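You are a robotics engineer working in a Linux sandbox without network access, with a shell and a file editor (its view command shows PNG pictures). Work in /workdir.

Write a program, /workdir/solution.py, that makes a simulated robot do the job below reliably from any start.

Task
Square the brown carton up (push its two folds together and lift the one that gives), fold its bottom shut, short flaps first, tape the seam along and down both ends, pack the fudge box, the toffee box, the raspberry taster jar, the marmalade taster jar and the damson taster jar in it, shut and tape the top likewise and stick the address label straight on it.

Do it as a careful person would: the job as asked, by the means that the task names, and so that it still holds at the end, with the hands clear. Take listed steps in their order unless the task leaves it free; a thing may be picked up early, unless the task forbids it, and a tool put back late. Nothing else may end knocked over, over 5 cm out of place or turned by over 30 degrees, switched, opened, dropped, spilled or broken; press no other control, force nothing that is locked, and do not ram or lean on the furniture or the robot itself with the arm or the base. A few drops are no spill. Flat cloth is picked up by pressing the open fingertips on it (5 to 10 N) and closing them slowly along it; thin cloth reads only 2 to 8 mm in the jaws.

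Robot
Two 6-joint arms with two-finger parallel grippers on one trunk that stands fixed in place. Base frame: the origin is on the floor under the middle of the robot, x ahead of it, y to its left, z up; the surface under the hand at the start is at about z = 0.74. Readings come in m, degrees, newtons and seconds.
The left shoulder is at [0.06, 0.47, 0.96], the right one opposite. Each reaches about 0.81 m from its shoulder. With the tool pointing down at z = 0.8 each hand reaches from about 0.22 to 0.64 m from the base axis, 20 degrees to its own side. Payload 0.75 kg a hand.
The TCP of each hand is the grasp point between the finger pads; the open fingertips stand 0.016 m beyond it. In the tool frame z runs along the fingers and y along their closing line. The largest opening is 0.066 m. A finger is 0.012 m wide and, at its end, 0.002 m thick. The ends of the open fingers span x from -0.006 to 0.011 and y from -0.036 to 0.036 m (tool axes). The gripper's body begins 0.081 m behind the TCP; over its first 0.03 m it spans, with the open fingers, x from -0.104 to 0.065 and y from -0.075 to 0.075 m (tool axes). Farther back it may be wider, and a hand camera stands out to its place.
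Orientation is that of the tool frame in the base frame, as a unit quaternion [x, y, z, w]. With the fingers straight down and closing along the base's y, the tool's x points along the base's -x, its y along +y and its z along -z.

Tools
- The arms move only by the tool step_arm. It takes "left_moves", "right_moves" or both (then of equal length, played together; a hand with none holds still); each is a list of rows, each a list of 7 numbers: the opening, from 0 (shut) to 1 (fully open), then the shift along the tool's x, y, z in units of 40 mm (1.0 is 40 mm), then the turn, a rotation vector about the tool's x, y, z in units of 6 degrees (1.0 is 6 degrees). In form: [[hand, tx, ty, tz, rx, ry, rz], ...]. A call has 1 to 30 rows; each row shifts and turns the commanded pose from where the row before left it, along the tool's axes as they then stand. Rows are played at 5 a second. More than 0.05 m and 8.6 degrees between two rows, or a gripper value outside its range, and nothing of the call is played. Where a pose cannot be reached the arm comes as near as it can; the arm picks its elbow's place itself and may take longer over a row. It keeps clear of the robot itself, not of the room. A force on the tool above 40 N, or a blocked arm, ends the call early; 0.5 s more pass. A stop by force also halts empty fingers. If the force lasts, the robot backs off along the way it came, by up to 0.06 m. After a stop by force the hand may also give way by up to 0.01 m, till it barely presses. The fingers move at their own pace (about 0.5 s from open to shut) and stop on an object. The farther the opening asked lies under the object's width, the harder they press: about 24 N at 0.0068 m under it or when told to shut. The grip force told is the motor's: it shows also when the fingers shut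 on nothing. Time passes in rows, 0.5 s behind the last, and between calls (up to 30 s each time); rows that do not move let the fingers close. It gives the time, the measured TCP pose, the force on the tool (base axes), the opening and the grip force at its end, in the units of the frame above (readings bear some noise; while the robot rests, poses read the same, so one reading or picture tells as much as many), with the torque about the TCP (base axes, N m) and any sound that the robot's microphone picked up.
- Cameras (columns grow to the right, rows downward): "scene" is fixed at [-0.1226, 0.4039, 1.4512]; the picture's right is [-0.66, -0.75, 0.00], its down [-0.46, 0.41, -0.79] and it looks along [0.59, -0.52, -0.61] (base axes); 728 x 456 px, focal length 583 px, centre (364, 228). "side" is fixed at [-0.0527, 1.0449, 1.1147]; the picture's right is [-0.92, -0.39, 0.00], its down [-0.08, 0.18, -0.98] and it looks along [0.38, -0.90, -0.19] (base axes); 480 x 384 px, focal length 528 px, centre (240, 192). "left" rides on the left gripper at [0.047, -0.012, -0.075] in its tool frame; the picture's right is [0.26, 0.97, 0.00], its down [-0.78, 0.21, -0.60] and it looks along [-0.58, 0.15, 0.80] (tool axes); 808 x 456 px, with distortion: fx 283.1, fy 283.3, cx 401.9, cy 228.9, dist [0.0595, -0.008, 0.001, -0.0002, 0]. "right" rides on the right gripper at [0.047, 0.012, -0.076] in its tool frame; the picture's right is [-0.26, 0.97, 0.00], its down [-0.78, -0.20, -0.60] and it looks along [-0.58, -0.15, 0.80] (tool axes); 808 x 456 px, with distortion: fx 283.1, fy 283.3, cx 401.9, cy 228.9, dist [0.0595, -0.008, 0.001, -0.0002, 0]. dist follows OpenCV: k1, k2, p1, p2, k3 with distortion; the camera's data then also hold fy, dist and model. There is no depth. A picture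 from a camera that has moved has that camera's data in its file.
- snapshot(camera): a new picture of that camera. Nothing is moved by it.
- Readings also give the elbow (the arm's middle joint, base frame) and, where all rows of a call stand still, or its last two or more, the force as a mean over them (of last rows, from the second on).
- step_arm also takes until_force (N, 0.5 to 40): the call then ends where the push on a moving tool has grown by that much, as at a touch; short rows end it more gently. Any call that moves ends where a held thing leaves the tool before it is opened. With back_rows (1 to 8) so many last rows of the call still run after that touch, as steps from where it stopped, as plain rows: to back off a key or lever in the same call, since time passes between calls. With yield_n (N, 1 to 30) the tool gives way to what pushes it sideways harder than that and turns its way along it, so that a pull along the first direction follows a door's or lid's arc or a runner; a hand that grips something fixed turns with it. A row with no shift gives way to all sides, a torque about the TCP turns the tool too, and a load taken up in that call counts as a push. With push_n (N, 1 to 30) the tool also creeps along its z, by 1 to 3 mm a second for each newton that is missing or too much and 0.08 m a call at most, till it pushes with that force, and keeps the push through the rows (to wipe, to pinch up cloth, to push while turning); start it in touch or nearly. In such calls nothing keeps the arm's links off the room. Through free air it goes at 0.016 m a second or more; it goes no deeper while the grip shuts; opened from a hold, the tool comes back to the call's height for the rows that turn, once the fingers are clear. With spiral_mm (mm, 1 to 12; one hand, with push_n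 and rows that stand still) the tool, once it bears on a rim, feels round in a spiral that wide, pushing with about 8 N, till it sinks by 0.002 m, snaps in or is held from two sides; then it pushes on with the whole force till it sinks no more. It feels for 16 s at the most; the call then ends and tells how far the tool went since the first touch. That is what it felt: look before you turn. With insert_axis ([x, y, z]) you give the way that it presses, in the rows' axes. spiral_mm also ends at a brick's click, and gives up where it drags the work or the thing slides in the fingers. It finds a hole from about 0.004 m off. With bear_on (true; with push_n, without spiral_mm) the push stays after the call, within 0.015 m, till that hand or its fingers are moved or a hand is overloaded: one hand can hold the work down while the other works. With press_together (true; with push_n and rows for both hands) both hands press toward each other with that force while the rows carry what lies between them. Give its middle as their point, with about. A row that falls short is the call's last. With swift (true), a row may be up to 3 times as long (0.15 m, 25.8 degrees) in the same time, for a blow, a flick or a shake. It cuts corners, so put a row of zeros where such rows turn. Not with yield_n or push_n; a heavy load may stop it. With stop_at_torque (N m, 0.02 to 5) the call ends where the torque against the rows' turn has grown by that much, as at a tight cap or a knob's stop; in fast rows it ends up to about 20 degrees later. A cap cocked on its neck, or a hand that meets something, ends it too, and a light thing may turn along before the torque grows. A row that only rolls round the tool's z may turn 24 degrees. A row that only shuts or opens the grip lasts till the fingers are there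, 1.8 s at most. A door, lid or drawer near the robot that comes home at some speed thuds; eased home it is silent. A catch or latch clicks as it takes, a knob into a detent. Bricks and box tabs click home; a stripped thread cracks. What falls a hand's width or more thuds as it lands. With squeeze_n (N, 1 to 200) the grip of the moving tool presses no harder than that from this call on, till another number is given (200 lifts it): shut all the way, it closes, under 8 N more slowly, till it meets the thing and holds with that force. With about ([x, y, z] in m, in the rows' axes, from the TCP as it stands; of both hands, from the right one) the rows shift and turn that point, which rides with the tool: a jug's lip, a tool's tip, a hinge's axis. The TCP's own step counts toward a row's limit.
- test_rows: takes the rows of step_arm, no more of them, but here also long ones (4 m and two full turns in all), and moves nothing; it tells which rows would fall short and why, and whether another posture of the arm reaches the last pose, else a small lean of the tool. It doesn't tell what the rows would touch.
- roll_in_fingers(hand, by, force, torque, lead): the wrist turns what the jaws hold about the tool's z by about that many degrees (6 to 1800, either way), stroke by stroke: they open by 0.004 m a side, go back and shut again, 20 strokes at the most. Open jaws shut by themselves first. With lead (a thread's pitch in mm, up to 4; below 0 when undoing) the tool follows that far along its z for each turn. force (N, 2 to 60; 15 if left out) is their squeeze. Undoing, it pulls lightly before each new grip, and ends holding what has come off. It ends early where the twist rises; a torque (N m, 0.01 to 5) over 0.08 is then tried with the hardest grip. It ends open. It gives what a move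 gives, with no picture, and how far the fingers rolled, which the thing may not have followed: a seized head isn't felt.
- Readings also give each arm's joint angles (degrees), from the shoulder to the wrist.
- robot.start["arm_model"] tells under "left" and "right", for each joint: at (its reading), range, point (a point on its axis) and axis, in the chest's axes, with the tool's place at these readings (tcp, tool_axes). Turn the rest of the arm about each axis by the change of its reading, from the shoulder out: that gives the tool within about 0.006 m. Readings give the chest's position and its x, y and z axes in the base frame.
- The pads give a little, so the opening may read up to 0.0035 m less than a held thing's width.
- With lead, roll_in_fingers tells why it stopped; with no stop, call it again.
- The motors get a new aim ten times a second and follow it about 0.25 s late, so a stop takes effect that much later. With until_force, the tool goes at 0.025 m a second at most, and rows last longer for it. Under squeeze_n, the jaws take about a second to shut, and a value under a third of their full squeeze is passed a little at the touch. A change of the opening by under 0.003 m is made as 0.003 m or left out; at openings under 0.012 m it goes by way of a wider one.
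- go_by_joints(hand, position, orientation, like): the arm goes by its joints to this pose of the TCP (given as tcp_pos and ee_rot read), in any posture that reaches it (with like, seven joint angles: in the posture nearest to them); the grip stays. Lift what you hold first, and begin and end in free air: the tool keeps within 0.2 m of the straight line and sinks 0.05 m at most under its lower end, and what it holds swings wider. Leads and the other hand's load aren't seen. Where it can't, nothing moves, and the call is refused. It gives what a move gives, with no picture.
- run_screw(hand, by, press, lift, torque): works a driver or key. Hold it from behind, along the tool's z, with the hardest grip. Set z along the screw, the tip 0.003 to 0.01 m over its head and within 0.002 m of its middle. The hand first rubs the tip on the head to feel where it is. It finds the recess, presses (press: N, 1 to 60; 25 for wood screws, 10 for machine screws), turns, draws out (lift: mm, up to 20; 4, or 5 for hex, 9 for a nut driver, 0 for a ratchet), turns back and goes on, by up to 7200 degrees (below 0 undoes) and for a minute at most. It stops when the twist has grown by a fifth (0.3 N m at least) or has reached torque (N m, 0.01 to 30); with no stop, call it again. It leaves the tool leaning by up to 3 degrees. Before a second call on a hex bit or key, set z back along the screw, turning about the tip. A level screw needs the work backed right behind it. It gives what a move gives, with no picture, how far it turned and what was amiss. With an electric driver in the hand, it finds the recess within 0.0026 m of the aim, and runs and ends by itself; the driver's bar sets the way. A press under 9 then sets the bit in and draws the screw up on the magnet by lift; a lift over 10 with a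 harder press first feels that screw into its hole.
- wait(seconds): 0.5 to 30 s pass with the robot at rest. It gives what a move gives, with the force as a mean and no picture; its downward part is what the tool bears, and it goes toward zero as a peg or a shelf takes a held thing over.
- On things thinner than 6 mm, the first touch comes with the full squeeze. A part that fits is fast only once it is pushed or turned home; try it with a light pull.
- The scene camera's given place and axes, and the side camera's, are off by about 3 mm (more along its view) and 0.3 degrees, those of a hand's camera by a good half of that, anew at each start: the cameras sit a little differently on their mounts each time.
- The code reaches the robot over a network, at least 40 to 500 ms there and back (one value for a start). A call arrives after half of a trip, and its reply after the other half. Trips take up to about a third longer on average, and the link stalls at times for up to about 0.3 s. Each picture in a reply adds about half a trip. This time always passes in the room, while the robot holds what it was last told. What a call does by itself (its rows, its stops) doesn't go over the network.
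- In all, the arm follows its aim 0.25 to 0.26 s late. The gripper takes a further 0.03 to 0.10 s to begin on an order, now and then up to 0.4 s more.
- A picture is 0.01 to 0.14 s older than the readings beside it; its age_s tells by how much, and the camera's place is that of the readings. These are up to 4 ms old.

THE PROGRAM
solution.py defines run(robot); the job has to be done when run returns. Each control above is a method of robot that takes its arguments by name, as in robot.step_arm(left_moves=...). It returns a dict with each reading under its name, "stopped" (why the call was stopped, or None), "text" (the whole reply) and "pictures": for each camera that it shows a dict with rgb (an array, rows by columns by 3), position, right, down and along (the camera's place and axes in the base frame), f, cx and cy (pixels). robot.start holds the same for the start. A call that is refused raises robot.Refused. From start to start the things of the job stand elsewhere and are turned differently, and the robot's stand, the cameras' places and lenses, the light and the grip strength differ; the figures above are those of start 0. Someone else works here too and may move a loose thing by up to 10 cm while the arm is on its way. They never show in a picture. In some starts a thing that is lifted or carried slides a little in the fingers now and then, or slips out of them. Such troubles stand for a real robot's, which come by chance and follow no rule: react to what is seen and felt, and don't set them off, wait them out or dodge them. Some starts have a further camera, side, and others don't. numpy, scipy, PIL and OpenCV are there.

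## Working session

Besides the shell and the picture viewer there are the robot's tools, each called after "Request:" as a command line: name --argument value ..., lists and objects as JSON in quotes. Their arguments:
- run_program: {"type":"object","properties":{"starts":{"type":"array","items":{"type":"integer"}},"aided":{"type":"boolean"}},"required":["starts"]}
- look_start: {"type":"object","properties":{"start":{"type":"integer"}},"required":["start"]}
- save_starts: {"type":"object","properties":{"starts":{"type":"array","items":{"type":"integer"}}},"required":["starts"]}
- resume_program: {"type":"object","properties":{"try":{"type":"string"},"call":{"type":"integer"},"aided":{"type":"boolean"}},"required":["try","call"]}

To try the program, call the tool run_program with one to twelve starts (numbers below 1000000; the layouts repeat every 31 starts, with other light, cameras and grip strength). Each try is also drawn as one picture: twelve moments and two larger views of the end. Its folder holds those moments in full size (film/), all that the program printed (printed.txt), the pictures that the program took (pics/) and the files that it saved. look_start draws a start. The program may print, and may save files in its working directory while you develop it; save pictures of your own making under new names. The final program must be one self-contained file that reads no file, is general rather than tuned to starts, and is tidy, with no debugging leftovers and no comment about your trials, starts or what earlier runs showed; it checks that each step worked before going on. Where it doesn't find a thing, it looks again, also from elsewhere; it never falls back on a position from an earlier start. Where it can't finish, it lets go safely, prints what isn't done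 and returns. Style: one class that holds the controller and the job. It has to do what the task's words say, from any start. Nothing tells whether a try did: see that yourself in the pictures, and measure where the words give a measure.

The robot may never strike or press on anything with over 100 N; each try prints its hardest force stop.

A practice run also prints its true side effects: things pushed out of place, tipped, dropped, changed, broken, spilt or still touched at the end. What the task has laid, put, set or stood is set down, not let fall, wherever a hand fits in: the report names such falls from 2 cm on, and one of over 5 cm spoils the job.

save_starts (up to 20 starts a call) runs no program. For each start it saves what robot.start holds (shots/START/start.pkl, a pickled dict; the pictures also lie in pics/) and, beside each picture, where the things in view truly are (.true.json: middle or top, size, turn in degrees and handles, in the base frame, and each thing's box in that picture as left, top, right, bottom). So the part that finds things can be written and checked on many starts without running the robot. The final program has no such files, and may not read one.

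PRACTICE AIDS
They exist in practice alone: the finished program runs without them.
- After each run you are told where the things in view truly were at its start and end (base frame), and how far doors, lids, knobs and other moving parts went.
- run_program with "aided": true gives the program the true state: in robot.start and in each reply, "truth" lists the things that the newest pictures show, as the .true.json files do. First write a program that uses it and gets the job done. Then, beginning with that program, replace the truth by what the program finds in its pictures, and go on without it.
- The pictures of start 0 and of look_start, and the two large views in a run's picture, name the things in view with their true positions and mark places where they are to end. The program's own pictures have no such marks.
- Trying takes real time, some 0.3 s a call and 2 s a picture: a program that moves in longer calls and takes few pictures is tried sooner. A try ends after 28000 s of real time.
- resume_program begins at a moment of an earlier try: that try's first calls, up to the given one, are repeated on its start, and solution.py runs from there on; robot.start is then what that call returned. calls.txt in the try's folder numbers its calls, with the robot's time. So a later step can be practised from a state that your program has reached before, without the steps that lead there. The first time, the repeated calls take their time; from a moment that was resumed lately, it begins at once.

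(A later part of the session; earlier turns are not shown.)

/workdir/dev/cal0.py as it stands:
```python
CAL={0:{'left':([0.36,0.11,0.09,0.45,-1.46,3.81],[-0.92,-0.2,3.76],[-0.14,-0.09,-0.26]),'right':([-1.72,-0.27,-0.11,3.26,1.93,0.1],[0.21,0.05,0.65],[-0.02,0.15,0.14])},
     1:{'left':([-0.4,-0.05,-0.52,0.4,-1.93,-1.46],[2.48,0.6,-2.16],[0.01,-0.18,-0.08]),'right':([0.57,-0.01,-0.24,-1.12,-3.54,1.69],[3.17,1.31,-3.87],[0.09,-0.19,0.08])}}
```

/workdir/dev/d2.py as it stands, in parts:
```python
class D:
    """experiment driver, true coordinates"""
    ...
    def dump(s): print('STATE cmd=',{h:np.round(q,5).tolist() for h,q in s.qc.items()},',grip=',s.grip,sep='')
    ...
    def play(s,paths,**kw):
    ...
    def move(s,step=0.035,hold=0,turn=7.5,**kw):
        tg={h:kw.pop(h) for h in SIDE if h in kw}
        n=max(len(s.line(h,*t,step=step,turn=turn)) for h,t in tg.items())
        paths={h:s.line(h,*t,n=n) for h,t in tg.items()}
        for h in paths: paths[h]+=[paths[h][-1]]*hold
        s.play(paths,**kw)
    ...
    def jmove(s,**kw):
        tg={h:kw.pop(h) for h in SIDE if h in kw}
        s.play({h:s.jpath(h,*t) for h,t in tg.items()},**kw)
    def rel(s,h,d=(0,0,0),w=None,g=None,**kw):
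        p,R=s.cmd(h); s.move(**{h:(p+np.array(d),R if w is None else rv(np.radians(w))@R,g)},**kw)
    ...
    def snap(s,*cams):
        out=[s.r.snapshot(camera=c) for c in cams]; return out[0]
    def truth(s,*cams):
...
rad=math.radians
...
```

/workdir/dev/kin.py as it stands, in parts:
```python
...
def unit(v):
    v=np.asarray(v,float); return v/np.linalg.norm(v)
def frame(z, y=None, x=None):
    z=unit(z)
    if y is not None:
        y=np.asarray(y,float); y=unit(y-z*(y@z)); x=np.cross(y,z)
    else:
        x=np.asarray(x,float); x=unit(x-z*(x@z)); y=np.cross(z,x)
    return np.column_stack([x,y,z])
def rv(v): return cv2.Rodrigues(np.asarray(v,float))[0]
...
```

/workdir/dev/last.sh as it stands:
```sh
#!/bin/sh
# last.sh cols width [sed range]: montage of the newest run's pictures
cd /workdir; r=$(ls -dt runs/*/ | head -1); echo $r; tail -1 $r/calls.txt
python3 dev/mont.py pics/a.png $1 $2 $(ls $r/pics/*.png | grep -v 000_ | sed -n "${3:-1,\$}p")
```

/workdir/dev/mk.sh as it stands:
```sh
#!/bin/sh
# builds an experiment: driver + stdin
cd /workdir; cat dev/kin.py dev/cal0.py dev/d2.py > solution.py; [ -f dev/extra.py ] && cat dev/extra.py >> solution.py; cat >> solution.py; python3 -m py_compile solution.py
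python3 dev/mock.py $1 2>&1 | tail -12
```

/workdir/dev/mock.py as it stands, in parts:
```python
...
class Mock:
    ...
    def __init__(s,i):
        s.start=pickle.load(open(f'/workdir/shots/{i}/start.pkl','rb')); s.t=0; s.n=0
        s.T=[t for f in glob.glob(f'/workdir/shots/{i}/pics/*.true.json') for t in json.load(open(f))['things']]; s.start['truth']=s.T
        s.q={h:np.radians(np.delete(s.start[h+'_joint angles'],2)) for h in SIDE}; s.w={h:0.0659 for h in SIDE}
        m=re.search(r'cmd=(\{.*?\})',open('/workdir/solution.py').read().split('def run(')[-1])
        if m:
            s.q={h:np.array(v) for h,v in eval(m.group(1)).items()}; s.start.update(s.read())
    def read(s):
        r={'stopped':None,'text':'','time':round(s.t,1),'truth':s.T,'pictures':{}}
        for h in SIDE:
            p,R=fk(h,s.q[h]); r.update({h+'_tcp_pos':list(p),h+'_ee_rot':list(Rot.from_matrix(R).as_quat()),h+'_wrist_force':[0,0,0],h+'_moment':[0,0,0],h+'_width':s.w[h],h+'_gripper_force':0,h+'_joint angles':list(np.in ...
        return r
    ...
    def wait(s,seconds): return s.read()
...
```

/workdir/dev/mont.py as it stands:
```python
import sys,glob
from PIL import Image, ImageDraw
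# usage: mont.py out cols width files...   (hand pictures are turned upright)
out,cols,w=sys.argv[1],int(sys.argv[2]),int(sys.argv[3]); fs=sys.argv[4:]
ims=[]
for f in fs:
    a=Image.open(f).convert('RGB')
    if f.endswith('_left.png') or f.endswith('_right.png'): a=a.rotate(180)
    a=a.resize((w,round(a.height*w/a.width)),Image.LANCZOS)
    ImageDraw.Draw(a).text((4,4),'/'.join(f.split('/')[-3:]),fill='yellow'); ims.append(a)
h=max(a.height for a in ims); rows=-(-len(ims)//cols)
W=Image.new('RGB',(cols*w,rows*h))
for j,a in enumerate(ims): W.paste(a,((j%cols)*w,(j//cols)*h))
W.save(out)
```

View /workdir/pics/a.png

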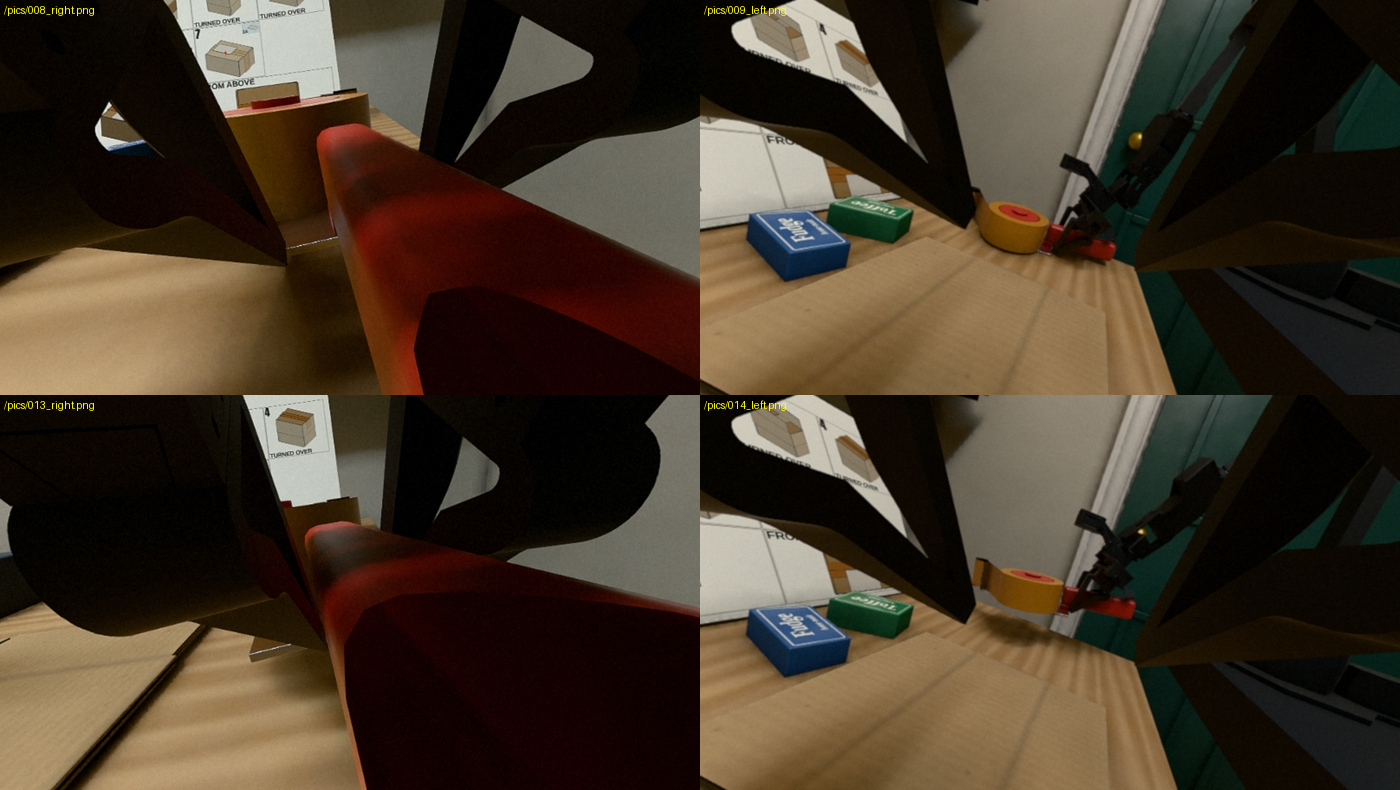

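```bash
cd /workdir; cat > dev/extra.py <<'EOF'
def gunpose(roller,t,lean=0,b=30,grip=(-0.050,-0.0165,-0.008)):
    """tool pose for the roller's centre at roller, travel direction t, handle leaning forward by lean degrees"""
    t=unit(t); gz=np.cross(Z,t); G=rv(gz*rad(lean))@np.column_stack([-Z,-t,gz]); b=rad(b)
    return np.array(roller)+G@(np.array(grip)-[0.141,-0.051,0]),frame(G@[math.sin(b),0,-math.cos(b)],y=G[:,1]),None
EOF
dev/mk.sh <<'EOF'
def run(robot):
    d=D(robot,cmd={'left': [0.92686, 0.83926, 0.9915, 0.75244, 0.8553, -1.03829], 'right': [-0.07557, -0.01203, 2.56528, 0.8995, 0.12353, -1.20724]},grip={'left': 1.0, 'right': 0})
    d.rel('right',[0,0.03,0.17])
    t=-X
    d.jmove(right=gunpose([0.50,-0.22,0.83],t,10))
    RL=frame([0.2,-0.5,-0.8],y=[1,0.3,0])
    d.move(left=([0.42,-0.02,0.80],RL,1))
    d.truth('left','scene')
    d.move(left=([0.42,-0.02,0.752],RL,1),step=0.01)
    d.move(right=gunpose([0.50,-0.22,0.775],t,10),step=0.015)
    for z in (0.765,0.758,0.750):
        d.move(right=gunpose([0.50,-0.22,z],t,10),step=0.005,hold=2)
    d.truth('left')
    for x in (0.47,0.43,0.39):
        d.move(right=gunpose([x,-0.22,0.750],t,10),step=0.01,hold=2)
        d.truth('left')
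    d.truth('scene')
    d.dump()
EOF
```

```text
    with contextlib.redirect_stdout(buf): runpy.run_path('/workdir/solution.py')['run'](Mock(int(sys.argv[1]) if len(sys.argv)>1 else 0))
                                          ~~~~~~~~~~~~~~~~~~~~~~~~~~~~~~~~~~~~~~~~~~~~~^^^^^^^^^^^^^^^^^^^^^^^^^^^^^^^^^^^^^^^^^^^^^^^^^^
  File "/workdir/solution.py", line 151, in run
    d.truth('left','scene')
    ~~~~~~~^^^^^^^^^^^^^^^^
  File "/workdir/solution.py", line 124, in truth
    for cam in cams or ['scene']: T.update({t['name']:t for t in s.r.snapshot(camera=cam).get('truth',[])})
                                                                 ~~~~~~~~~~~~^^^^^^^^^^^^
  File "/workdir/dev/mock.py", line 31, in snapshot
    def snapshot(s,camera): return {'pictures':{camera:s.start['pictures'][camera]},'truth':s.T,'text':'','stopped':None}
                                                       ~~~~~~~~~~~~~~~~~~~^^^^^^^^
KeyError: 'left'
```

```bash
cd /workdir; sed -i "s/s.start.update(s.read())/s.start.update({k:v for k,v in s.read().items() if k!='pictures'})/" dev/mock.py; python3 dev/mock.py
```

```text
mock ok
```

Request:
resume_program --try "007_start0" --call 15 --aided true

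```text
start 0: the program ran to its end; ended at 43 s after 18 calls; force stops 0; side effects: jam carton left is still touched; parcel gun is still touched; picture: runs/008_start0/film.png
truly, at the start (base frame, m): brown carton middle [0.42, -0.065, 0.742], turned -90.0 degrees; fudge box middle [0.609, -0.219, 0.754], turned -16.0 degrees; brown carton inside top [0.375, -0.065, 0.818], turned -90.0 degrees; toffee box middle [0.613, -0.3, 0.757], turned 19.0 degrees; raspberry taster jar middle [0.332, 0.106, 0.761], turned 81.0 degrees; marmalade taster jar middle [0.483, 0.091, 0.761], turned -70.0 degrees; damson taster jar middle [0.345, 0.172, 0.761], turned -23.0 degrees; address label middle [0.63, 0.07, 0.815], turned -90.0 degrees; brown carton back bottom flap middle [0.331, -0.215, 0.751], turned to 0.0 degrees (shut 90.0, open 0.0); brown carton back wall middle [0.42, -0.215, 0.751], turned to 178.0 degrees (shut 90.0, open 0.0); brown carton left bottom flap middle [0.335, -0.035, 0.748], turned to 0.0 degrees (shut 90.0, open 0.0); brown carton back top flap middle [0.509, -0.215, 0.751], turned to 0.0 degrees (shut 90.0, open 0.0); brown carton front bottom flap middle [0.331, -0.065, 0.742], turned to 0.0 degrees (shut 90.0, open 0.0); brown carton left wall middle [0.42, -0.035, 0.748], turned to 2.0 degrees (shut 90.0, open 0.0); brown carton front top flap middle [0.509, -0.065, 0.742], turned to 0.0 degrees (shut 90.0, open 0.0); brown carton left top flap middle [0.505, -0.035, 0.748], turned to 0.0 degrees (shut 90.0, open 0.0)
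truly, at the end (base frame, m): brown carton middle [0.423, -0.069, 0.742], turned -90.0 degrees; fudge box middle [0.609, -0.219, 0.754], turned -16.0 degrees; brown carton inside top [0.378, -0.069, 0.818], turned -90.0 degrees; toffee box middle [0.613, -0.3, 0.757], turned 19.0 degrees; raspberry taster jar middle [0.332, 0.106, 0.761], turned 81.0 degrees; marmalade taster jar middle [0.483, 0.091, 0.761], turned -70.0 degrees; damson taster jar middle [0.345, 0.172, 0.761], turned -23.0 degrees; address label middle [0.63, 0.07, 0.815], turned -90.0 degrees; brown carton left wall middle [0.423, -0.039, 0.748], turned to 2.0 degrees (shut 90.0, open 0.0); red tape gun middle [0.425, -0.22, 0.913], turned -1.0 degrees; brown carton left top flap middle [0.508, -0.039, 0.748], turned to 0.0 degrees (shut 90.0, open 0.0); brown carton left bottom flap middle [0.338, -0.039, 0.748], turned to 0.0 degrees (shut 90.0, open 0.0); brown carton front top flap middle [0.511, -0.07, 0.742], turned to 0.0 degrees (shut 90.0, open 0.0); brown carton front bottom flap middle [0.334, -0.069, 0.742], turned to 0.0 degrees (shut 90.0, open 0.0); brown carton back wall middle [0.422, -0.219, 0.751], turned to 178.0 degrees (shut 90.0, open 0.0); brown carton back bottom flap middle [0.333, -0.219, 0.751], turned to 0.0 degrees (shut 90.0, open 0.0)
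truly, parts that move: brown carton back bottom flap turns from 90 (shut) to 0 (open) degrees: 0 at the start, 0 to 0 on the way, 0 at the end; brown carton back wall turns from 90 (shut) to 0 (open) degrees: 178 at the start, 178 to 178 on the way, 178 at the end; brown carton left bottom flap turns from 90 (shut) to 0 (open) degrees: 0 at the start, 0 to 0 on the way, 0 at the end; brown carton back top flap turns from 90 (shut) to 0 (open) degrees: 0 at the start, 0 to 0.5 on the way, 0.5 at the end; brown carton front bottom flap turns from 90 (shut) to 0 (open) degrees: 0 at the start, 0 to 0 on the way, 0 at the end; brown carton left wall turns from 90 (shut) to 0 (open) degrees: 2 at the start, 2 to 2 on the way, 2 at the end; brown carton front top flap turns from 90 (shut) to 0 (open) degrees: 0 at the start, 0 to 0 on the way, 0 at the end; brown carton left top flap turns from 90 (shut) to 0 (open) degrees: 0 at the start, 0 to 0 on the way, 0 at the end
r 22.6 p [374, -448, 996] e [-5, 0, -13] [0.4, 1.7, 0.4] F [4, 0, -10] M [-0.03, 0.02, 0.01] w 0.0218 
r 26.6 p [498, -215, 1017] e [-2, -3, -7] [-0.9, 0.7, 0.1] F [-12, -2, -4] M [-0.27, -0.14, -0.17] w 0.0218 
l 28.3 p [420, -21, 794] e [0, -1, -6] [0.5, 0.7, -0.1] F [8, -9, -5] M [0.14, 0.28, -0.09] w 0.0659 
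TRUTH btf=0 bw=178 fbf=0 ftf=0 lbf=0 ltf=0 lw=2 | carton [0.42, -0.065, 0.742] y-90.0 t0 | gun [0.527, -0.22, 0.972] y20.0 t93 
l 30.6 p [425, -25, 770] e [5, -5, 18] [-1.1, -0.5, 0.6] F [-7, 10, 15] M [0.11, 0.65, -0.34] w 0.0659 
r 32.1 p [501, -215, 967] e [0, -3, -2] [-0.4, 0.5, -0.4] F [0, -1, 2] M [-0.06, 0.27, 0.3] w 0.0218 
r 33.5 p [500, -214, 958] e [-1, -2, -1] [-0.5, 0.7, -0.1] F [1, -1, 2] M [-0.05, 0.23, 0.31] w 0.0218 
r 35.0 p [502, -213, 958] e [1, -1, 6] [0.4, 0.3, -0.5] F [1, -1, 6] M [-0.04, 0.32, 0.31] w 0.0218 
r 36.5 p [502, -209, 957] e [2, 3, 13] [1.2, -0.3, -0.6] F [1, 0, 10] M [0.02, 0.33, 0.33] w 0.0218 
TRUTH btf=0 bw=178 fbf=0 ftf=0 lbf=0 ltf=0 lw=2 | carton [0.422, -0.069, 0.742] y-90.0 t0 | gun [0.529, -0.216, 0.912] y15.0 t92 
r 38.5 p [477, -212, 955] e [6, 0, 11] [1.5, -2.0, -0.2] F [9, 2, 8] M [0.16, -0.06, 0.36] w 0.0218 
TRUTH btf=0 bw=178 fbf=0 ftf=0 lbf=0 ltf=0 lw=2 | carton [0.422, -0.069, 0.742] y-90.0 t0 | gun [0.504, -0.22, 0.913] y0.0 t90 
r 40.7 p [438, -212, 955] e [7, 0, 11] [1.5, -1.7, -0.5] F [8, 0, 8] M [0.1, -0.02, 0.22] w 0.0218 
TRUTH btf=0 bw=178 fbf=0 ftf=0 lbf=0 ltf=0 lw=2 | carton [0.422, -0.069, 0.742] y-90.0 t0 | gun [0.466, -0.22, 0.913] y-1.0 t90 
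r 42.8 p [398, -211, 955] e [7, 1, 11] [1.6, -1.9, -0.6] F [7, 1, 8] M [0.19, -0.04, 0.35] w 0.0218 
TRUTH bbf=0 bw=178 fbf=0 ftf=0 lbf=0 ltf=0 lw=2 | carton [0.423, -0.069, 0.742] y-90.0 t0 | gun [0.425, -0.22, 0.913] y-1.0 t90 
TRUTH bbf=0 bw=178 fbf=0 ftf=0 lbf=0 ltf=0 lw=2 | carton [0.423, -0.069, 0.742] y-90.0 t0 | gun [0.425, -0.22, 0.913] y-1.0 t90 
STATE cmd={'left': [0.87509, 0.86981, 1.38103, 0.49698, 0.38414, -0.87673], 'right': [0.29497, 0.15949, 2.16908, 1.33391, 0.93903, 0.76974]},grip={'left': 1, 'right': 0}
```

```bash
cd /workdir; dev/last.sh 2 750 '2,7'
```

```text
runs/008_start0/
33 43.3 s snapshot
```

View /workdir/pics/a.png

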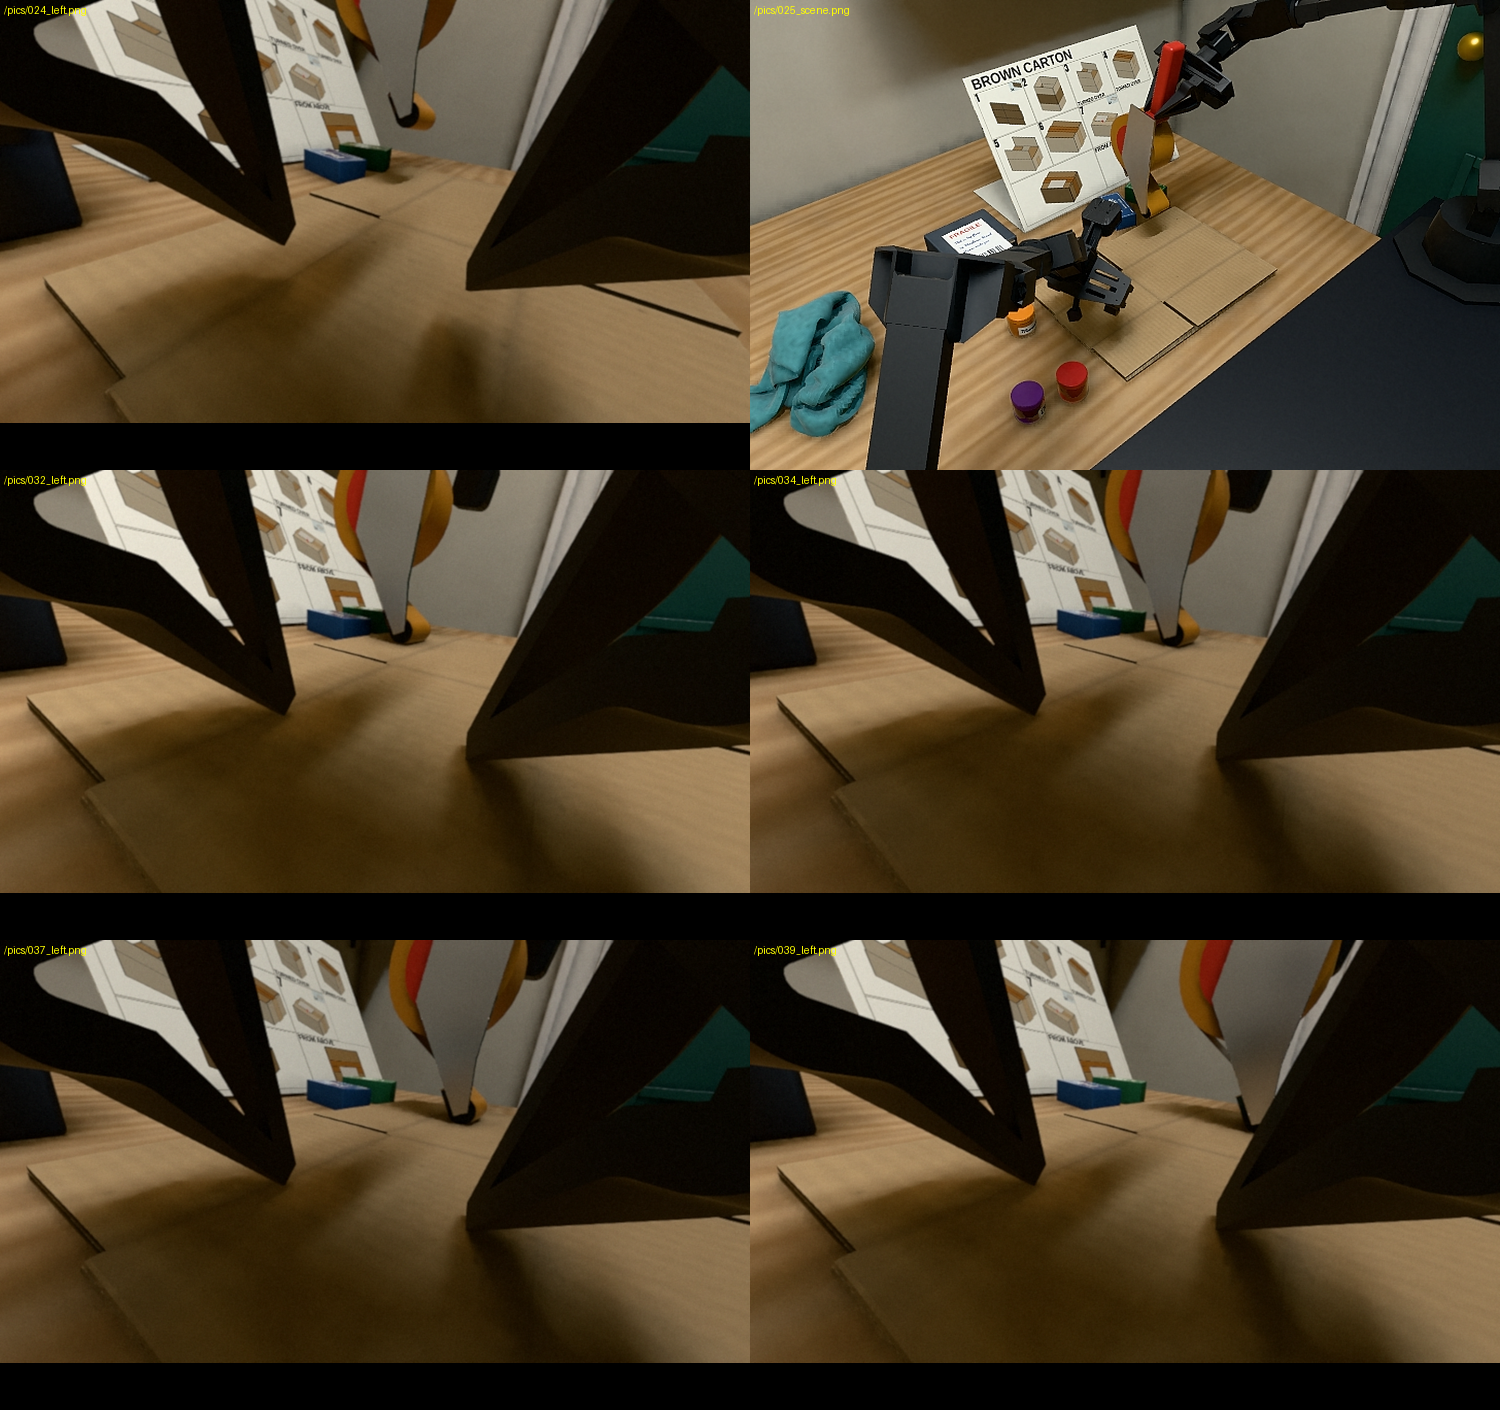

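```bash
cd /workdir; ls runs/008_start0/pics/*.png runs/008_start0/film | tail -18; python3 -c "
from PIL import Image
import glob
f=sorted(glob.glob('runs/008_start0/pics/*scene.png'))[-1]
a=Image.open(f).crop((300,130,540,330)).resize((840,700),Image.BICUBIC)
f=sorted(glob.glob('runs/008_start0/pics/*left.png'))[-2]
b=Image.open(f).rotate(180).crop((330,80,580,260)).resize((833,600),Image.BICUBIC)
W=Image.new('RGB',(1673,700)); W.paste(a,(0,0)); W.paste(b,(840,0)); W.save('pics/a.png')"
```

```text
runs/008_start0/pics/034_left.png
runs/008_start0/pics/037_left.png
runs/008_start0/pics/039_left.png
runs/008_start0/pics/040_scene.png

runs/008_start0/film:
00_0s.png
01_7s.png
02_14s.png
03_14s.png
04_20s.png
05_27s.png
06_29s.png
07_35s.png
08_41s.png
09_41s.png
10_43s.png
11_43s.png
```

View /workdir/pics/a.png

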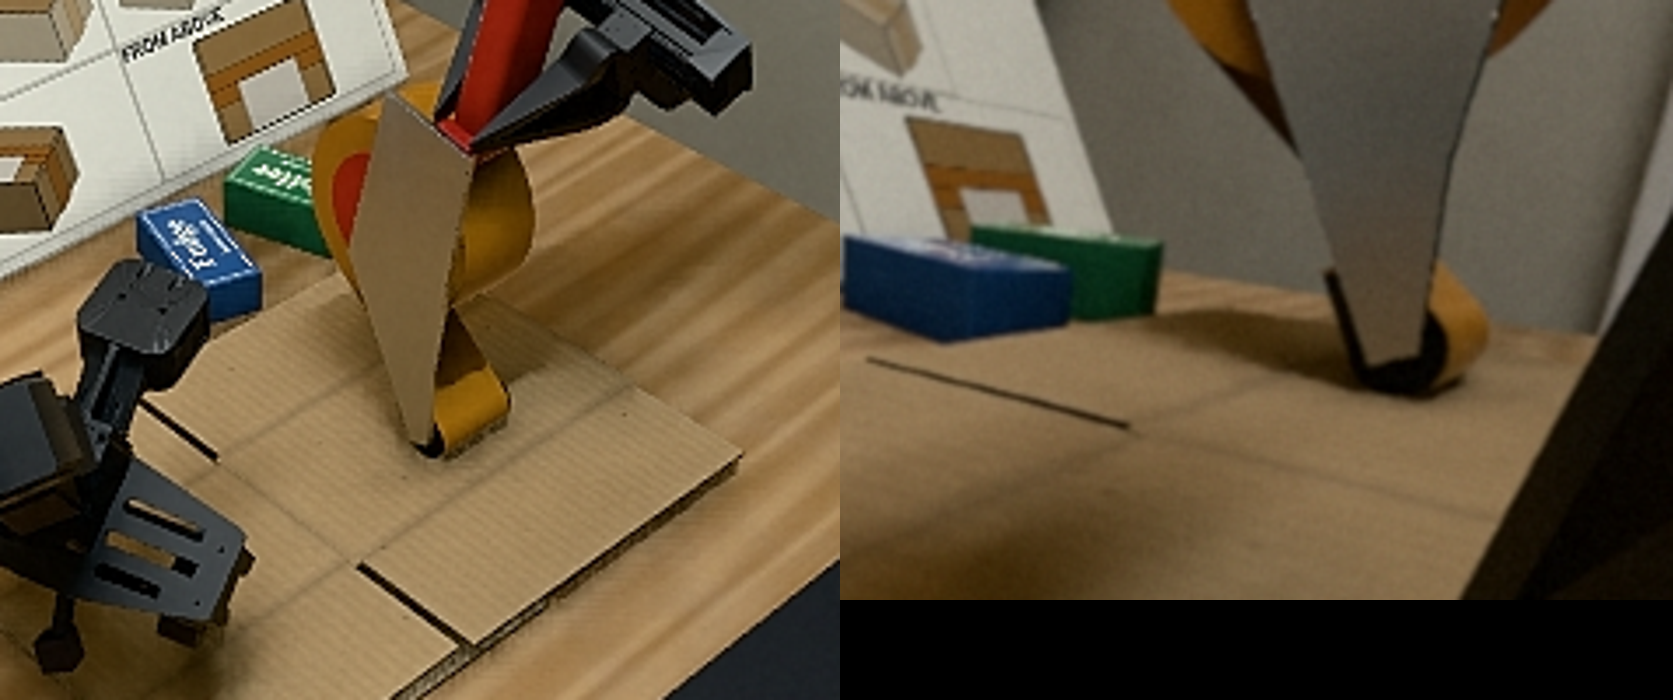

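```bash
cd /workdir; dev/mk.sh <<'EOF'
def run(robot):
    d=D(robot,cmd={'left': [0.87509, 0.86981, 1.38103, 0.49698, 0.38414, -0.87673], 'right': [0.29497, 0.15949, 2.16908, 1.33391, 0.93903, 0.76974]},grip={'left': 1, 'right': 0})
    t=-X
    for y,lean,z in ((-0.22,0,0.730),(-0.27,40,0.742),(-0.17,-25,0.742)):
        d.rel('right',[0,0,0.04])
        d.move(right=gunpose([0.46,y,0.79],t,lean))
        d.move(right=gunpose([0.46,y,z],t,lean),step=0.008,hold=5)
        d.move(right=gunpose([0.40,y,z],t,lean),step=0.005,hold=2)
        d.truth('scene')
    d.rel('right',[0,0,0.06])
    d.truth('scene')
EOF
```

```text
mock ok
```

Request:
resume_program --try "008_start0" --call 33 --aided true

```text
start 0: the program ran to its end; ended at 75 s after 17 calls; force stops 0; side effects: jam carton left is still touched; parcel gun is still touched; picture: runs/009_start0/film.png
truly, at the start (base frame, m): brown carton middle [0.42, -0.065, 0.742], turned -90.0 degrees; fudge box middle [0.609, -0.219, 0.754], turned -16.0 degrees; brown carton inside top [0.375, -0.065, 0.818], turned -90.0 degrees; toffee box middle [0.613, -0.3, 0.757], turned 19.0 degrees; raspberry taster jar middle [0.332, 0.106, 0.761], turned 81.0 degrees; marmalade taster jar middle [0.483, 0.091, 0.761], turned -70.0 degrees; damson taster jar middle [0.345, 0.172, 0.761], turned -23.0 degrees; address label middle [0.63, 0.07, 0.815], turned -90.0 degrees; brown carton back bottom flap middle [0.331, -0.215, 0.751], turned to 0.0 degrees (shut 90.0, open 0.0); brown carton back wall middle [0.42, -0.215, 0.751], turned to 178.0 degrees (shut 90.0, open 0.0); brown carton left bottom flap middle [0.335, -0.035, 0.748], turned to 0.0 degrees (shut 90.0, open 0.0); brown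 carton back top flap middle [0.509, -0.215, 0.751], turned to 0.0 degrees (shut 90.0, open 0.0); brown carton front bottom flap middle [0.331, -0.065, 0.742], turned to 0.0 degrees (shut 90.0, open 0.0); brown carton left wall middle [0.42, -0.035, 0.748], turned to 2.0 degrees (shut 90.0, open 0.0); brown carton front top flap middle [0.509, -0.065, 0.742], turned to 0.0 degrees (shut 90.0, open 0.0); brown carton left top flap middle [0.505, -0.035, 0.748], turned to 0.0 degrees (shut 90.0, open 0.0)
truly, at the end (base frame, m): brown carton middle [0.423, -0.071, 0.742], turned -90.0 degrees; fudge box middle [0.609, -0.219, 0.754], turned -16.0 degrees; brown carton inside top [0.379, -0.07, 0.818], turned -90.0 degrees; toffee box middle [0.613, -0.3, 0.757], turned 19.0 degrees; raspberry taster jar middle [0.332, 0.106, 0.761], turned 81.0 degrees; marmalade taster jar middle [0.483, 0.091, 0.761], turned -70.0 degrees; damson taster jar middle [0.345, 0.172, 0.761], turned -23.0 degrees; address label middle [0.63, 0.07, 0.815], turned -90.0 degrees; brown carton left wall middle [0.424, -0.041, 0.748], turned to 2.0 degrees (shut 90.0, open 0.0); red tape gun middle [0.506, -0.172, 0.889], turned -176.0 degrees; brown carton left top flap middle [0.509, -0.041, 0.748], turned to 0.0 degrees (shut 90.0, open 0.0); brown carton left bottom flap middle [0.339, -0.04, 0.748], turned to 0.0 degrees (shut 90.0, open 0.0); brown carton front top flap middle [0.512, -0.071, 0.742], turned to 0.0 degrees (shut 90.0, open 0.0); brown carton front bottom flap middle [0.335, -0.07, 0.742], turned to 0.0 degrees (shut 90.0, open 0.0); brown carton back top flap middle [0.511, -0.221, 0.751], turned to 0.5 degrees (shut 90.0, open 0.0); brown carton back wall middle [0.423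, -0.221, 0.751], turned to 178.0 degrees (shut 90.0, open 0.0)
truly, parts that move: brown carton back bottom flap turns from 90 (shut) to 0 (open) degrees: 0 at the start, 0 to 0.5 on the way, 0.5 at the end; brown carton back wall turns from 90 (shut) to 0 (open) degrees: 178 at the start, 178 to 178 on the way, 178 at the end; brown carton left bottom flap turns from 90 (shut) to 0 (open) degrees: 0 at the start, 0 to 0 on the way, 0 at the end; brown carton back top flap turns from 90 (shut) to 0 (open) degrees: 0 at the start, 0 to 0.5 on the way, 0.5 at the end; brown carton front bottom flap turns from 90 (shut) to 0 (open) degrees: 0 at the start, 0 to 0 on the way, 0 at the end; brown carton left wall turns from 90 (shut) to 0 (open) degrees: 2 at the start, 2 to 2 on the way, 2 at the end; brown carton front top flap turns from 90 (shut) to 0 (open) degrees: 0 at the start, 0 to 0 on the way, 0 at the end; brown carton left top flap turns from 90 (shut) to 0 (open) degrees: 0 at the start, 0 to 0 on the way, 0 at the end
r 44.5 p [388, -213, 972] e [-3, -1, -13] [-0.4, 2.1, -0.3] F [2, 0, -12] M [-0.02, -0.04, -0.34] w 0.0218 
r 45.8 p [491, -213, 976] e [-3, -1, -5] [-0.3, 0.4, -0.2] F [-12, -2, -3] M [0.09, -0.06, -0.26] w 0.0218 
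r 49.1 p [499, -209, 938] e [5, 3, 17] [2.2, 2.1, -2.6] F [2, 1, 14] M [-0.08, 0.86, 0.0] w 0.0233 
r 52.5 p [439, -212, 923] e [4, 0, 2] [1.1, 4.5, -3.0] F [10, 2, 3] M [-0.16, 0.95, -0.07] w 0.0244 
TRUTH bw=178 fbf=0 ftf=0 lbf=0 ltf=0 lw=2 rw=2 | carton [0.423, -0.07, 0.742] y-90.0 t0 | gun [0.443, -0.232, 0.882] y-142.0 t73 
r 54.5 p [431, -213, 946] e [-3, -1, -15] [-0.8, 2.1, 0.0] F [2, 1, -11] M [0.13, 0.04, -0.18] w 0.0222 
r 56.4 p [363, -262, 950] e [-1, 0, -9] [-0.0, 2.2, -0.2] F [10, 3, -10] M [-0.32, 0.18, -0.09] w 0.0222 
r 59.3 p [367, -260, 917] e [3, 2, 7] [-0.2, -3.0, 0.7] F [1, 0, 7] M [-0.32, -0.44, -0.02] w 0.0218 
r 62.8 p [307, -261, 911] e [3, 1, 0] [-0.4, -2.0, 0.5] F [7, 1, -5] M [-0.26, -0.41, 0.1] w 0.0226 
TRUTH bbf=0 bw=178 fbf=0 ftf=0 lbf=0 ltf=0 lw=2 | carton [0.423, -0.07, 0.742] y-90.0 t0 | gun [0.351, -0.277, 0.897] y-15.0 t79 
r 64.1 p [298, -261, 942] e [-6, 1, -8] [0.3, 2.2, -0.1] F [1, 0, -14] M [0.4, 0.25, 0.08] w 0.0218 
r 66.6 p [570, -164, 941] e [-2, -2, -8] [-0.5, 0.1, -0.2] F [-18, -5, -3] M [0.24, -0.14, -0.2] w 0.0218 
r 69.5 p [572, -161, 904] e [0, 1, 4] [-0.0, 1.9, -1.2] F [-2, -1, 5] M [-0.14, 0.64, 0.3] w 0.0222 
r 73.0 p [511, -164, 888] e [-1, -2, -12] [-0.8, 4.2, -1.8] F [15, 2, -4] M [-0.16, 0.75, 0.3] w 0.0226 
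TRUTH btf=0 fbf=0 ftf=0 lbf=0 ltf=0 lw=2 rtf=-0 | carton [0.423, -0.071, 0.742] y-90.0 t0 | gun [0.503, -0.183, 0.848] y-153.0 t73 
r 74.4 p [509, -163, 938] e [-2, -1, -23] [-0.8, 1.9, 0.4] F [4, 1, -11] M [0.14, -0.23, -0.26] w 0.0218 
TRUTH btf=0 bw=178 fbf=0 ftf=0 lbf=0 ltf=0 lw=2 | carton [0.423, -0.071, 0.742] y-90.0 t0 | gun [0.506, -0.172, 0.888] y-176.0 t89
```

```bash
cd /workdir; cat > dev/crop.py <<'EOF'
import sys,glob,os
from PIL import Image, ImageDraw
# crop.py cam x0 y0 x1 y1 cols width [first last]: crops of the newest run's pictures of one camera
r=sorted(glob.glob('/workdir/runs/*/'))[-1] if 'RUN' not in os.environ else '/workdir/runs/'+os.environ['RUN']+'/'
cam=sys.argv[1]; box=tuple(map(int,sys.argv[2:6])); cols,w=int(sys.argv[6]),int(sys.argv[7])
fs=[f for f in sorted(glob.glob(r+f'pics/*_{cam}.png')) if '000_' not in f.split('/')[-1][:4]]
if len(sys.argv)>8: fs=fs[int(sys.argv[8]):int(sys.argv[9]) or None]
h=round(w*(box[3]-box[1])/(box[2]-box[0])); W=Image.new('RGB',(cols*w,h*-(-len(fs)//cols)))
for j,f in enumerate(fs):
    a=Image.open(f).convert('RGB'); a=a.rotate(180) if cam in('left','right') else a
    a=a.crop(box).resize((w,h),Image.BICUBIC).point(lambda v:255*(v/255)**0.8); ImageDraw.Draw(a).text((3,3),f.split('/')[-1],fill='yellow'); W.paste(a,(j%cols*w,j//cols*h))
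W.save('/workdir/pics/a.png'); print(r,len(fs),open(r+'calls.txt').read().split('\n')[-2])
EOF
python3 dev/crop.py scene 300 110 540 330 4 400 -4 0
```

```text
/workdir/runs/009_start0/ 4 50 74.5 s snapshot
```

View /workdir/pics/a.png

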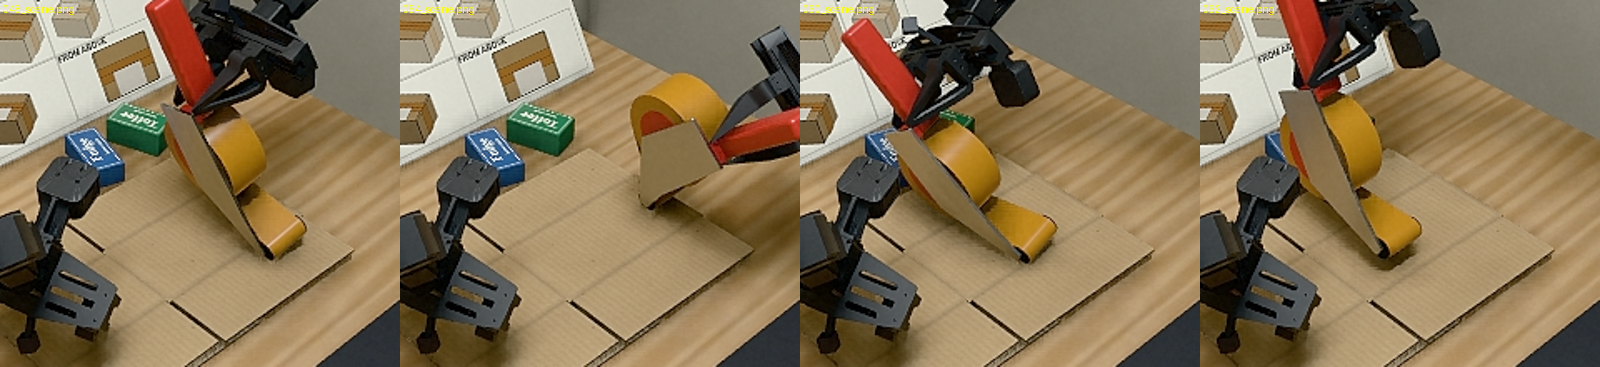

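```bash
cd /workdir
dev/mk.sh <<'EOF'
def run(robot):
    d=D(robot)
    f=rad(20); RL=frame([0,-math.sin(f),-math.cos(f)],x=[0,1,0]); tipL=np.array([0.011,0,0.016])
    f=rad(30); RR=frame([0,math.sin(f),-math.cos(f)],x=[-1,0,0]); tipR=np.array([0.0,0,0.016])
    L=lambda y,z:(np.array([0.415,y,z])-RL@tipL,RL,0.5)
    Rr=lambda y,z:(np.array([0.415,y,z])-RR@tipR,RR,0)
    d.jmove(left=L(0.068,0.82),right=Rr(-0.337,0.82))
    d.move(left=L(0.068,0.738),right=Rr(-0.337,0.738),step=0.012,hold=1)
    d.snap('left','right')
    d.move(left=L(0.056,0.738),right=Rr(-0.305,0.738),step=0.005,hold=1)
    d.truth()
    yh=-0.168
    for a0,a1 in ((0,15),(15,45),(45,90),(90,110)):
        d.play({'right':[Rr(yh-0.137*math.cos(rad(a)),0.738+0.137*math.sin(rad(a))) for a in np.arange(a0+3,a1+1,3)]})
        d.truth()
    d.dump()
    d.play({'right':[Rr(yh-0.145*math.cos(rad(a)),0.738+0.137*math.sin(rad(a))) for a in np.arange(107,50,-4)]})
    d.truth(); robot.wait(seconds=10); d.truth('scene','side')
EOF
```

```text
mock ok
```

Request:
run_program --starts '[0]' --aided true

```text
start 0: the program ran to its end; ended at 35 s after 19 calls; force stops 2, the hardest at 40 N; side effects: none; picture: runs/010_start0/film.png
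truly, at the start (base frame, m): brown carton middle [0.42, -0.065, 0.742], turned -90.0 degrees; fudge box middle [0.609, -0.219, 0.754], turned -16.0 degrees; brown carton inside top [0.375, -0.065, 0.818], turned -90.0 degrees; toffee box middle [0.613, -0.3, 0.757], turned 19.0 degrees; raspberry taster jar middle [0.332, 0.106, 0.761], turned 81.0 degrees; marmalade taster jar middle [0.483, 0.091, 0.761], turned -70.0 degrees; damson taster jar middle [0.345, 0.172, 0.761], turned -23.0 degrees; address label middle [0.63, 0.07, 0.815], turned -90.0 degrees; brown carton back bottom flap middle [0.331, -0.215, 0.751], turned to 0.0 degrees (shut 90.0, open 0.0); brown carton back wall middle [0.42, -0.215, 0.751], turned to 178.0 degrees (shut 90.0, open 0.0); brown carton left bottom flap middle [0.335, -0.035, 0.748], turned to 0.0 degrees (shut 90.0, open 0.0); brown carton back top flap middle [0.509, -0.215, 0.751], turned to 0.0 degrees (shut 90.0, open 0.0); brown carton front bottom flap middle [0.331, -0.065, 0.742], turned to 0.0 degrees (shut 90.0, open 0.0); brown carton left wall middle [0.42, -0.035, 0.748], turned to 2.0 degrees (shut 90.0, open 0.0); brown carton front top flap middle [0.509, -0.065, 0.742], turned to 0.0 degrees (shut 90.0, open 0.0); brown carton left top flap middle [0.505, -0.035, 0.748], turned to 0.0 degrees (shut 90.0, open 0.0)
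truly, at the end (base frame, m): brown carton middle [0.422, -0.064, 0.742], turned -91.0 degrees; fudge box middle [0.609, -0.219, 0.754], turned -16.0 degrees; brown carton inside top [0.378, -0.063, 0.818], turned -91.0 degrees; toffee box middle [0.613, -0.3, 0.757], turned 19.0 degrees; raspberry taster jar middle [0.332, 0.106, 0.761], turned 81.0 degrees; marmalade taster jar middle [0.483, 0.091, 0.761], turned -70.0 degrees; damson taster jar middle [0.345, 0.172, 0.761], turned -23.0 degrees; address label middle [0.63, 0.07, 0.815], turned -90.0 degrees; brown carton left wall middle [0.423, -0.034, 0.748], turned to 2.0 degrees (shut 90.0, open 0.0); brown carton back wall middle [0.418, -0.214, 0.751], turned to 178.0 degrees (shut 90.0, open 0.0); brown carton left bottom flap middle [0.338, -0.032, 0.748], turned to 0.0 degrees (shut 90.0, open 0.0); brown carton left top flap middle [0.508, -0.036, 0.748], turned to 0.0 degrees (shut 90.0, open 0.0); brown carton back bottom flap middle [0.33, -0.212, 0.751], turned to 0.0 degrees (shut 90.0, open 0.0); brown carton back top flap middle [0.507, -0.217, 0.751], turned to 0.0 degrees (shut 90.0, open 0.0); brown carton front bottom flap middle [0.333, -0.062, 0.742], turned to 0.0 degrees (shut 90.0, open 0.0); brown carton front top flap middle [0.511, -0.067, 0.742], turned to 0.0 degrees (shut 90.0, open 0.0)
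truly, parts that move: brown carton back bottom flap turns from 90 (shut) to 0 (open) degrees: 0 at the start, 0 to 0 on the way, 0 at the end; brown carton back wall turns from 90 (shut) to 0 (open) degrees: 178 at the start, 178 to 178 on the way, 178 at the end; brown carton left bottom flap turns from 90 (shut) to 0 (open) degrees: 0 at the start, 0 to 0 on the way, 0 at the end; brown carton back top flap turns from 90 (shut) to 0 (open) degrees: 0 at the start, 0 to 0 on the way, 0 at the end; brown carton front bottom flap turns from 90 (shut) to 0 (open) degrees: 0 at the start, 0 to 0 on the way, 0 at the end; brown carton left wall turns from 90 (shut) to 0 (open) degrees: 2 at the start, 2 to 2 on the way, 2 at the end; brown carton front top flap turns from 90 (shut) to 0 (open) degrees: 0 at the start, 0 to 0 on the way, 0 at the end; brown carton left top flap turns from 90 (shut) to 0 (open) degrees: 0 at the start, 0 to 0 on the way, 0 at the end
 hand): the force on the tool passed its limit at 40 N (the readings are from after the stop); the commanded pose is now the measured one']
l 8.7 p [417, 52, 771] e [2, 1, 14] [-0.5, -0.4, 0.1] F [-5, 3, 1] M [-0.13, -0.28, 0.06] w 0.0329 stopped in row 8 (right hand): the force on the tool passed its limit at 40 N (the readings are from after the stop); the commanded pose is now the measured one
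r 8.7 p [430, -325, 771] e [15, -12, 19] [0.5, -2.7, -2.3] F [2, 0, 0] M [-0.04, 0.13, 0.14] w 0.0 stopped in row 8 (right hand): the force on the tool passed its limit at 40 N (the readings are from after the stop); the commanded pose is now the measured one
   TEXT ['stops so far: 2, the hardest at 40 N', 'stopped in row 8 (right hand): the force on the tool passed its limit at 40 N (the readings are from after the stop); the commanded pose is now the measured one']
TRUTH btf=0 bw=178 lbf=0 ltf=0 lw=2 rbf=-0 rw=2 | carton [0.42, -0.065, 0.742] y-90.0 t0 | gun [0.436, -0.445, 0.769] y8.0 t0 
r 10.6 p [414, -311, 780] e [-1, -3, -7] [-0.3, 0.6, -0.3] F [8, 2, -9] M [-0.11, -0.26, -0.19] w 0.0 
   TEXT ['stops so far: 2, the hardest at 40 N']
TRUTH bbf=0 btf=0 bw=178 lbf=0 ltf=0 lw=2 rbf=-0 rw=2 | carton [0.422, -0.064, 0.742] y-91.0 t0 
r 13.6 p [411, -276, 839] e [-4, -3, -10] [-0.7, 1.4, -0.3] F [0, 0, -8] M [0.03, -0.26, -0.24] w 0.0 
   TEXT ['stops so far: 2, the hardest at 40 N']
TRUTH bbf=0 btf=0 bw=178 lbf=0 ltf=0 lw=2 rbf=-0 rw=2 | carton [0.422, -0.064, 0.742] y-91.0 t0 
r 17.6 p [413, -180, 887] e [-2, -4, -2] [-0.4, 0.4, 0.3] F [-8, -5, 2] M [0.07, 0.37, 0.1] w 0.0 
   TEXT ['stops so far: 2, the hardest at 40 N']
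TRUTH bbf=0 bw=178 fbf=0 ftf=0 lbf=0 ltf=0 lw=2 rw=2 | carton [0.422, -0.064, 0.742] y-91.0 t0 
r 19.7 p [412, -137, 879] e [-3, -3, -3] [-0.7, 0.5, 0.1] F [-7, -7, 2] M [-0.03, 0.31, 0.06] w 0.0 
   TEXT ['stops so far: 2, the hardest at 40 N']
TRUTH bbf=0 bw=178 fbf=0 ftf=0 lbf=0 ltf=0 lw=2 rw=2 | carton [0.422, -0.064, 0.742] y-91.0 t0 
STATE cmd={'left': [0.76794, 0.77493, 1.41197, 0.37001, 0.75224, -1.11876], 'right': [0.61767, 0.40292, 1.72982, 0.55758, 0.77268, 0.19964]},grip={'left': 0.5, 'right': 0}
r 23.7 p [414, -266, 858] e [-1, 1, 0] [-0.3, 0.2, 0.3] F [4, 2, 1] M [-0.06, 0.26, 0.23] w 0.0 
   TEXT ['stops so far: 2, the hardest at 40 N']
TRUTH bbf=0 btf=0 bw=178 lbf=0 ltf=0 lw=2 rbf=-0 rw=2 | carton [0.422, -0.064, 0.742] y-91.0 t0 
TRUTH bbf=0 btf=0 bw=178 lbf=0 ltf=0 lw=2 rbf=-0 rw=2 | carton [0.422, -0.064, 0.742] y-91.0 t0
```

```bash
cd /workdir; python3 dev/crop.py scene 200 80 560 400 4 400
```

```text
/workdir/runs/010_start0/ 7 19 35.1 s snapshot
```

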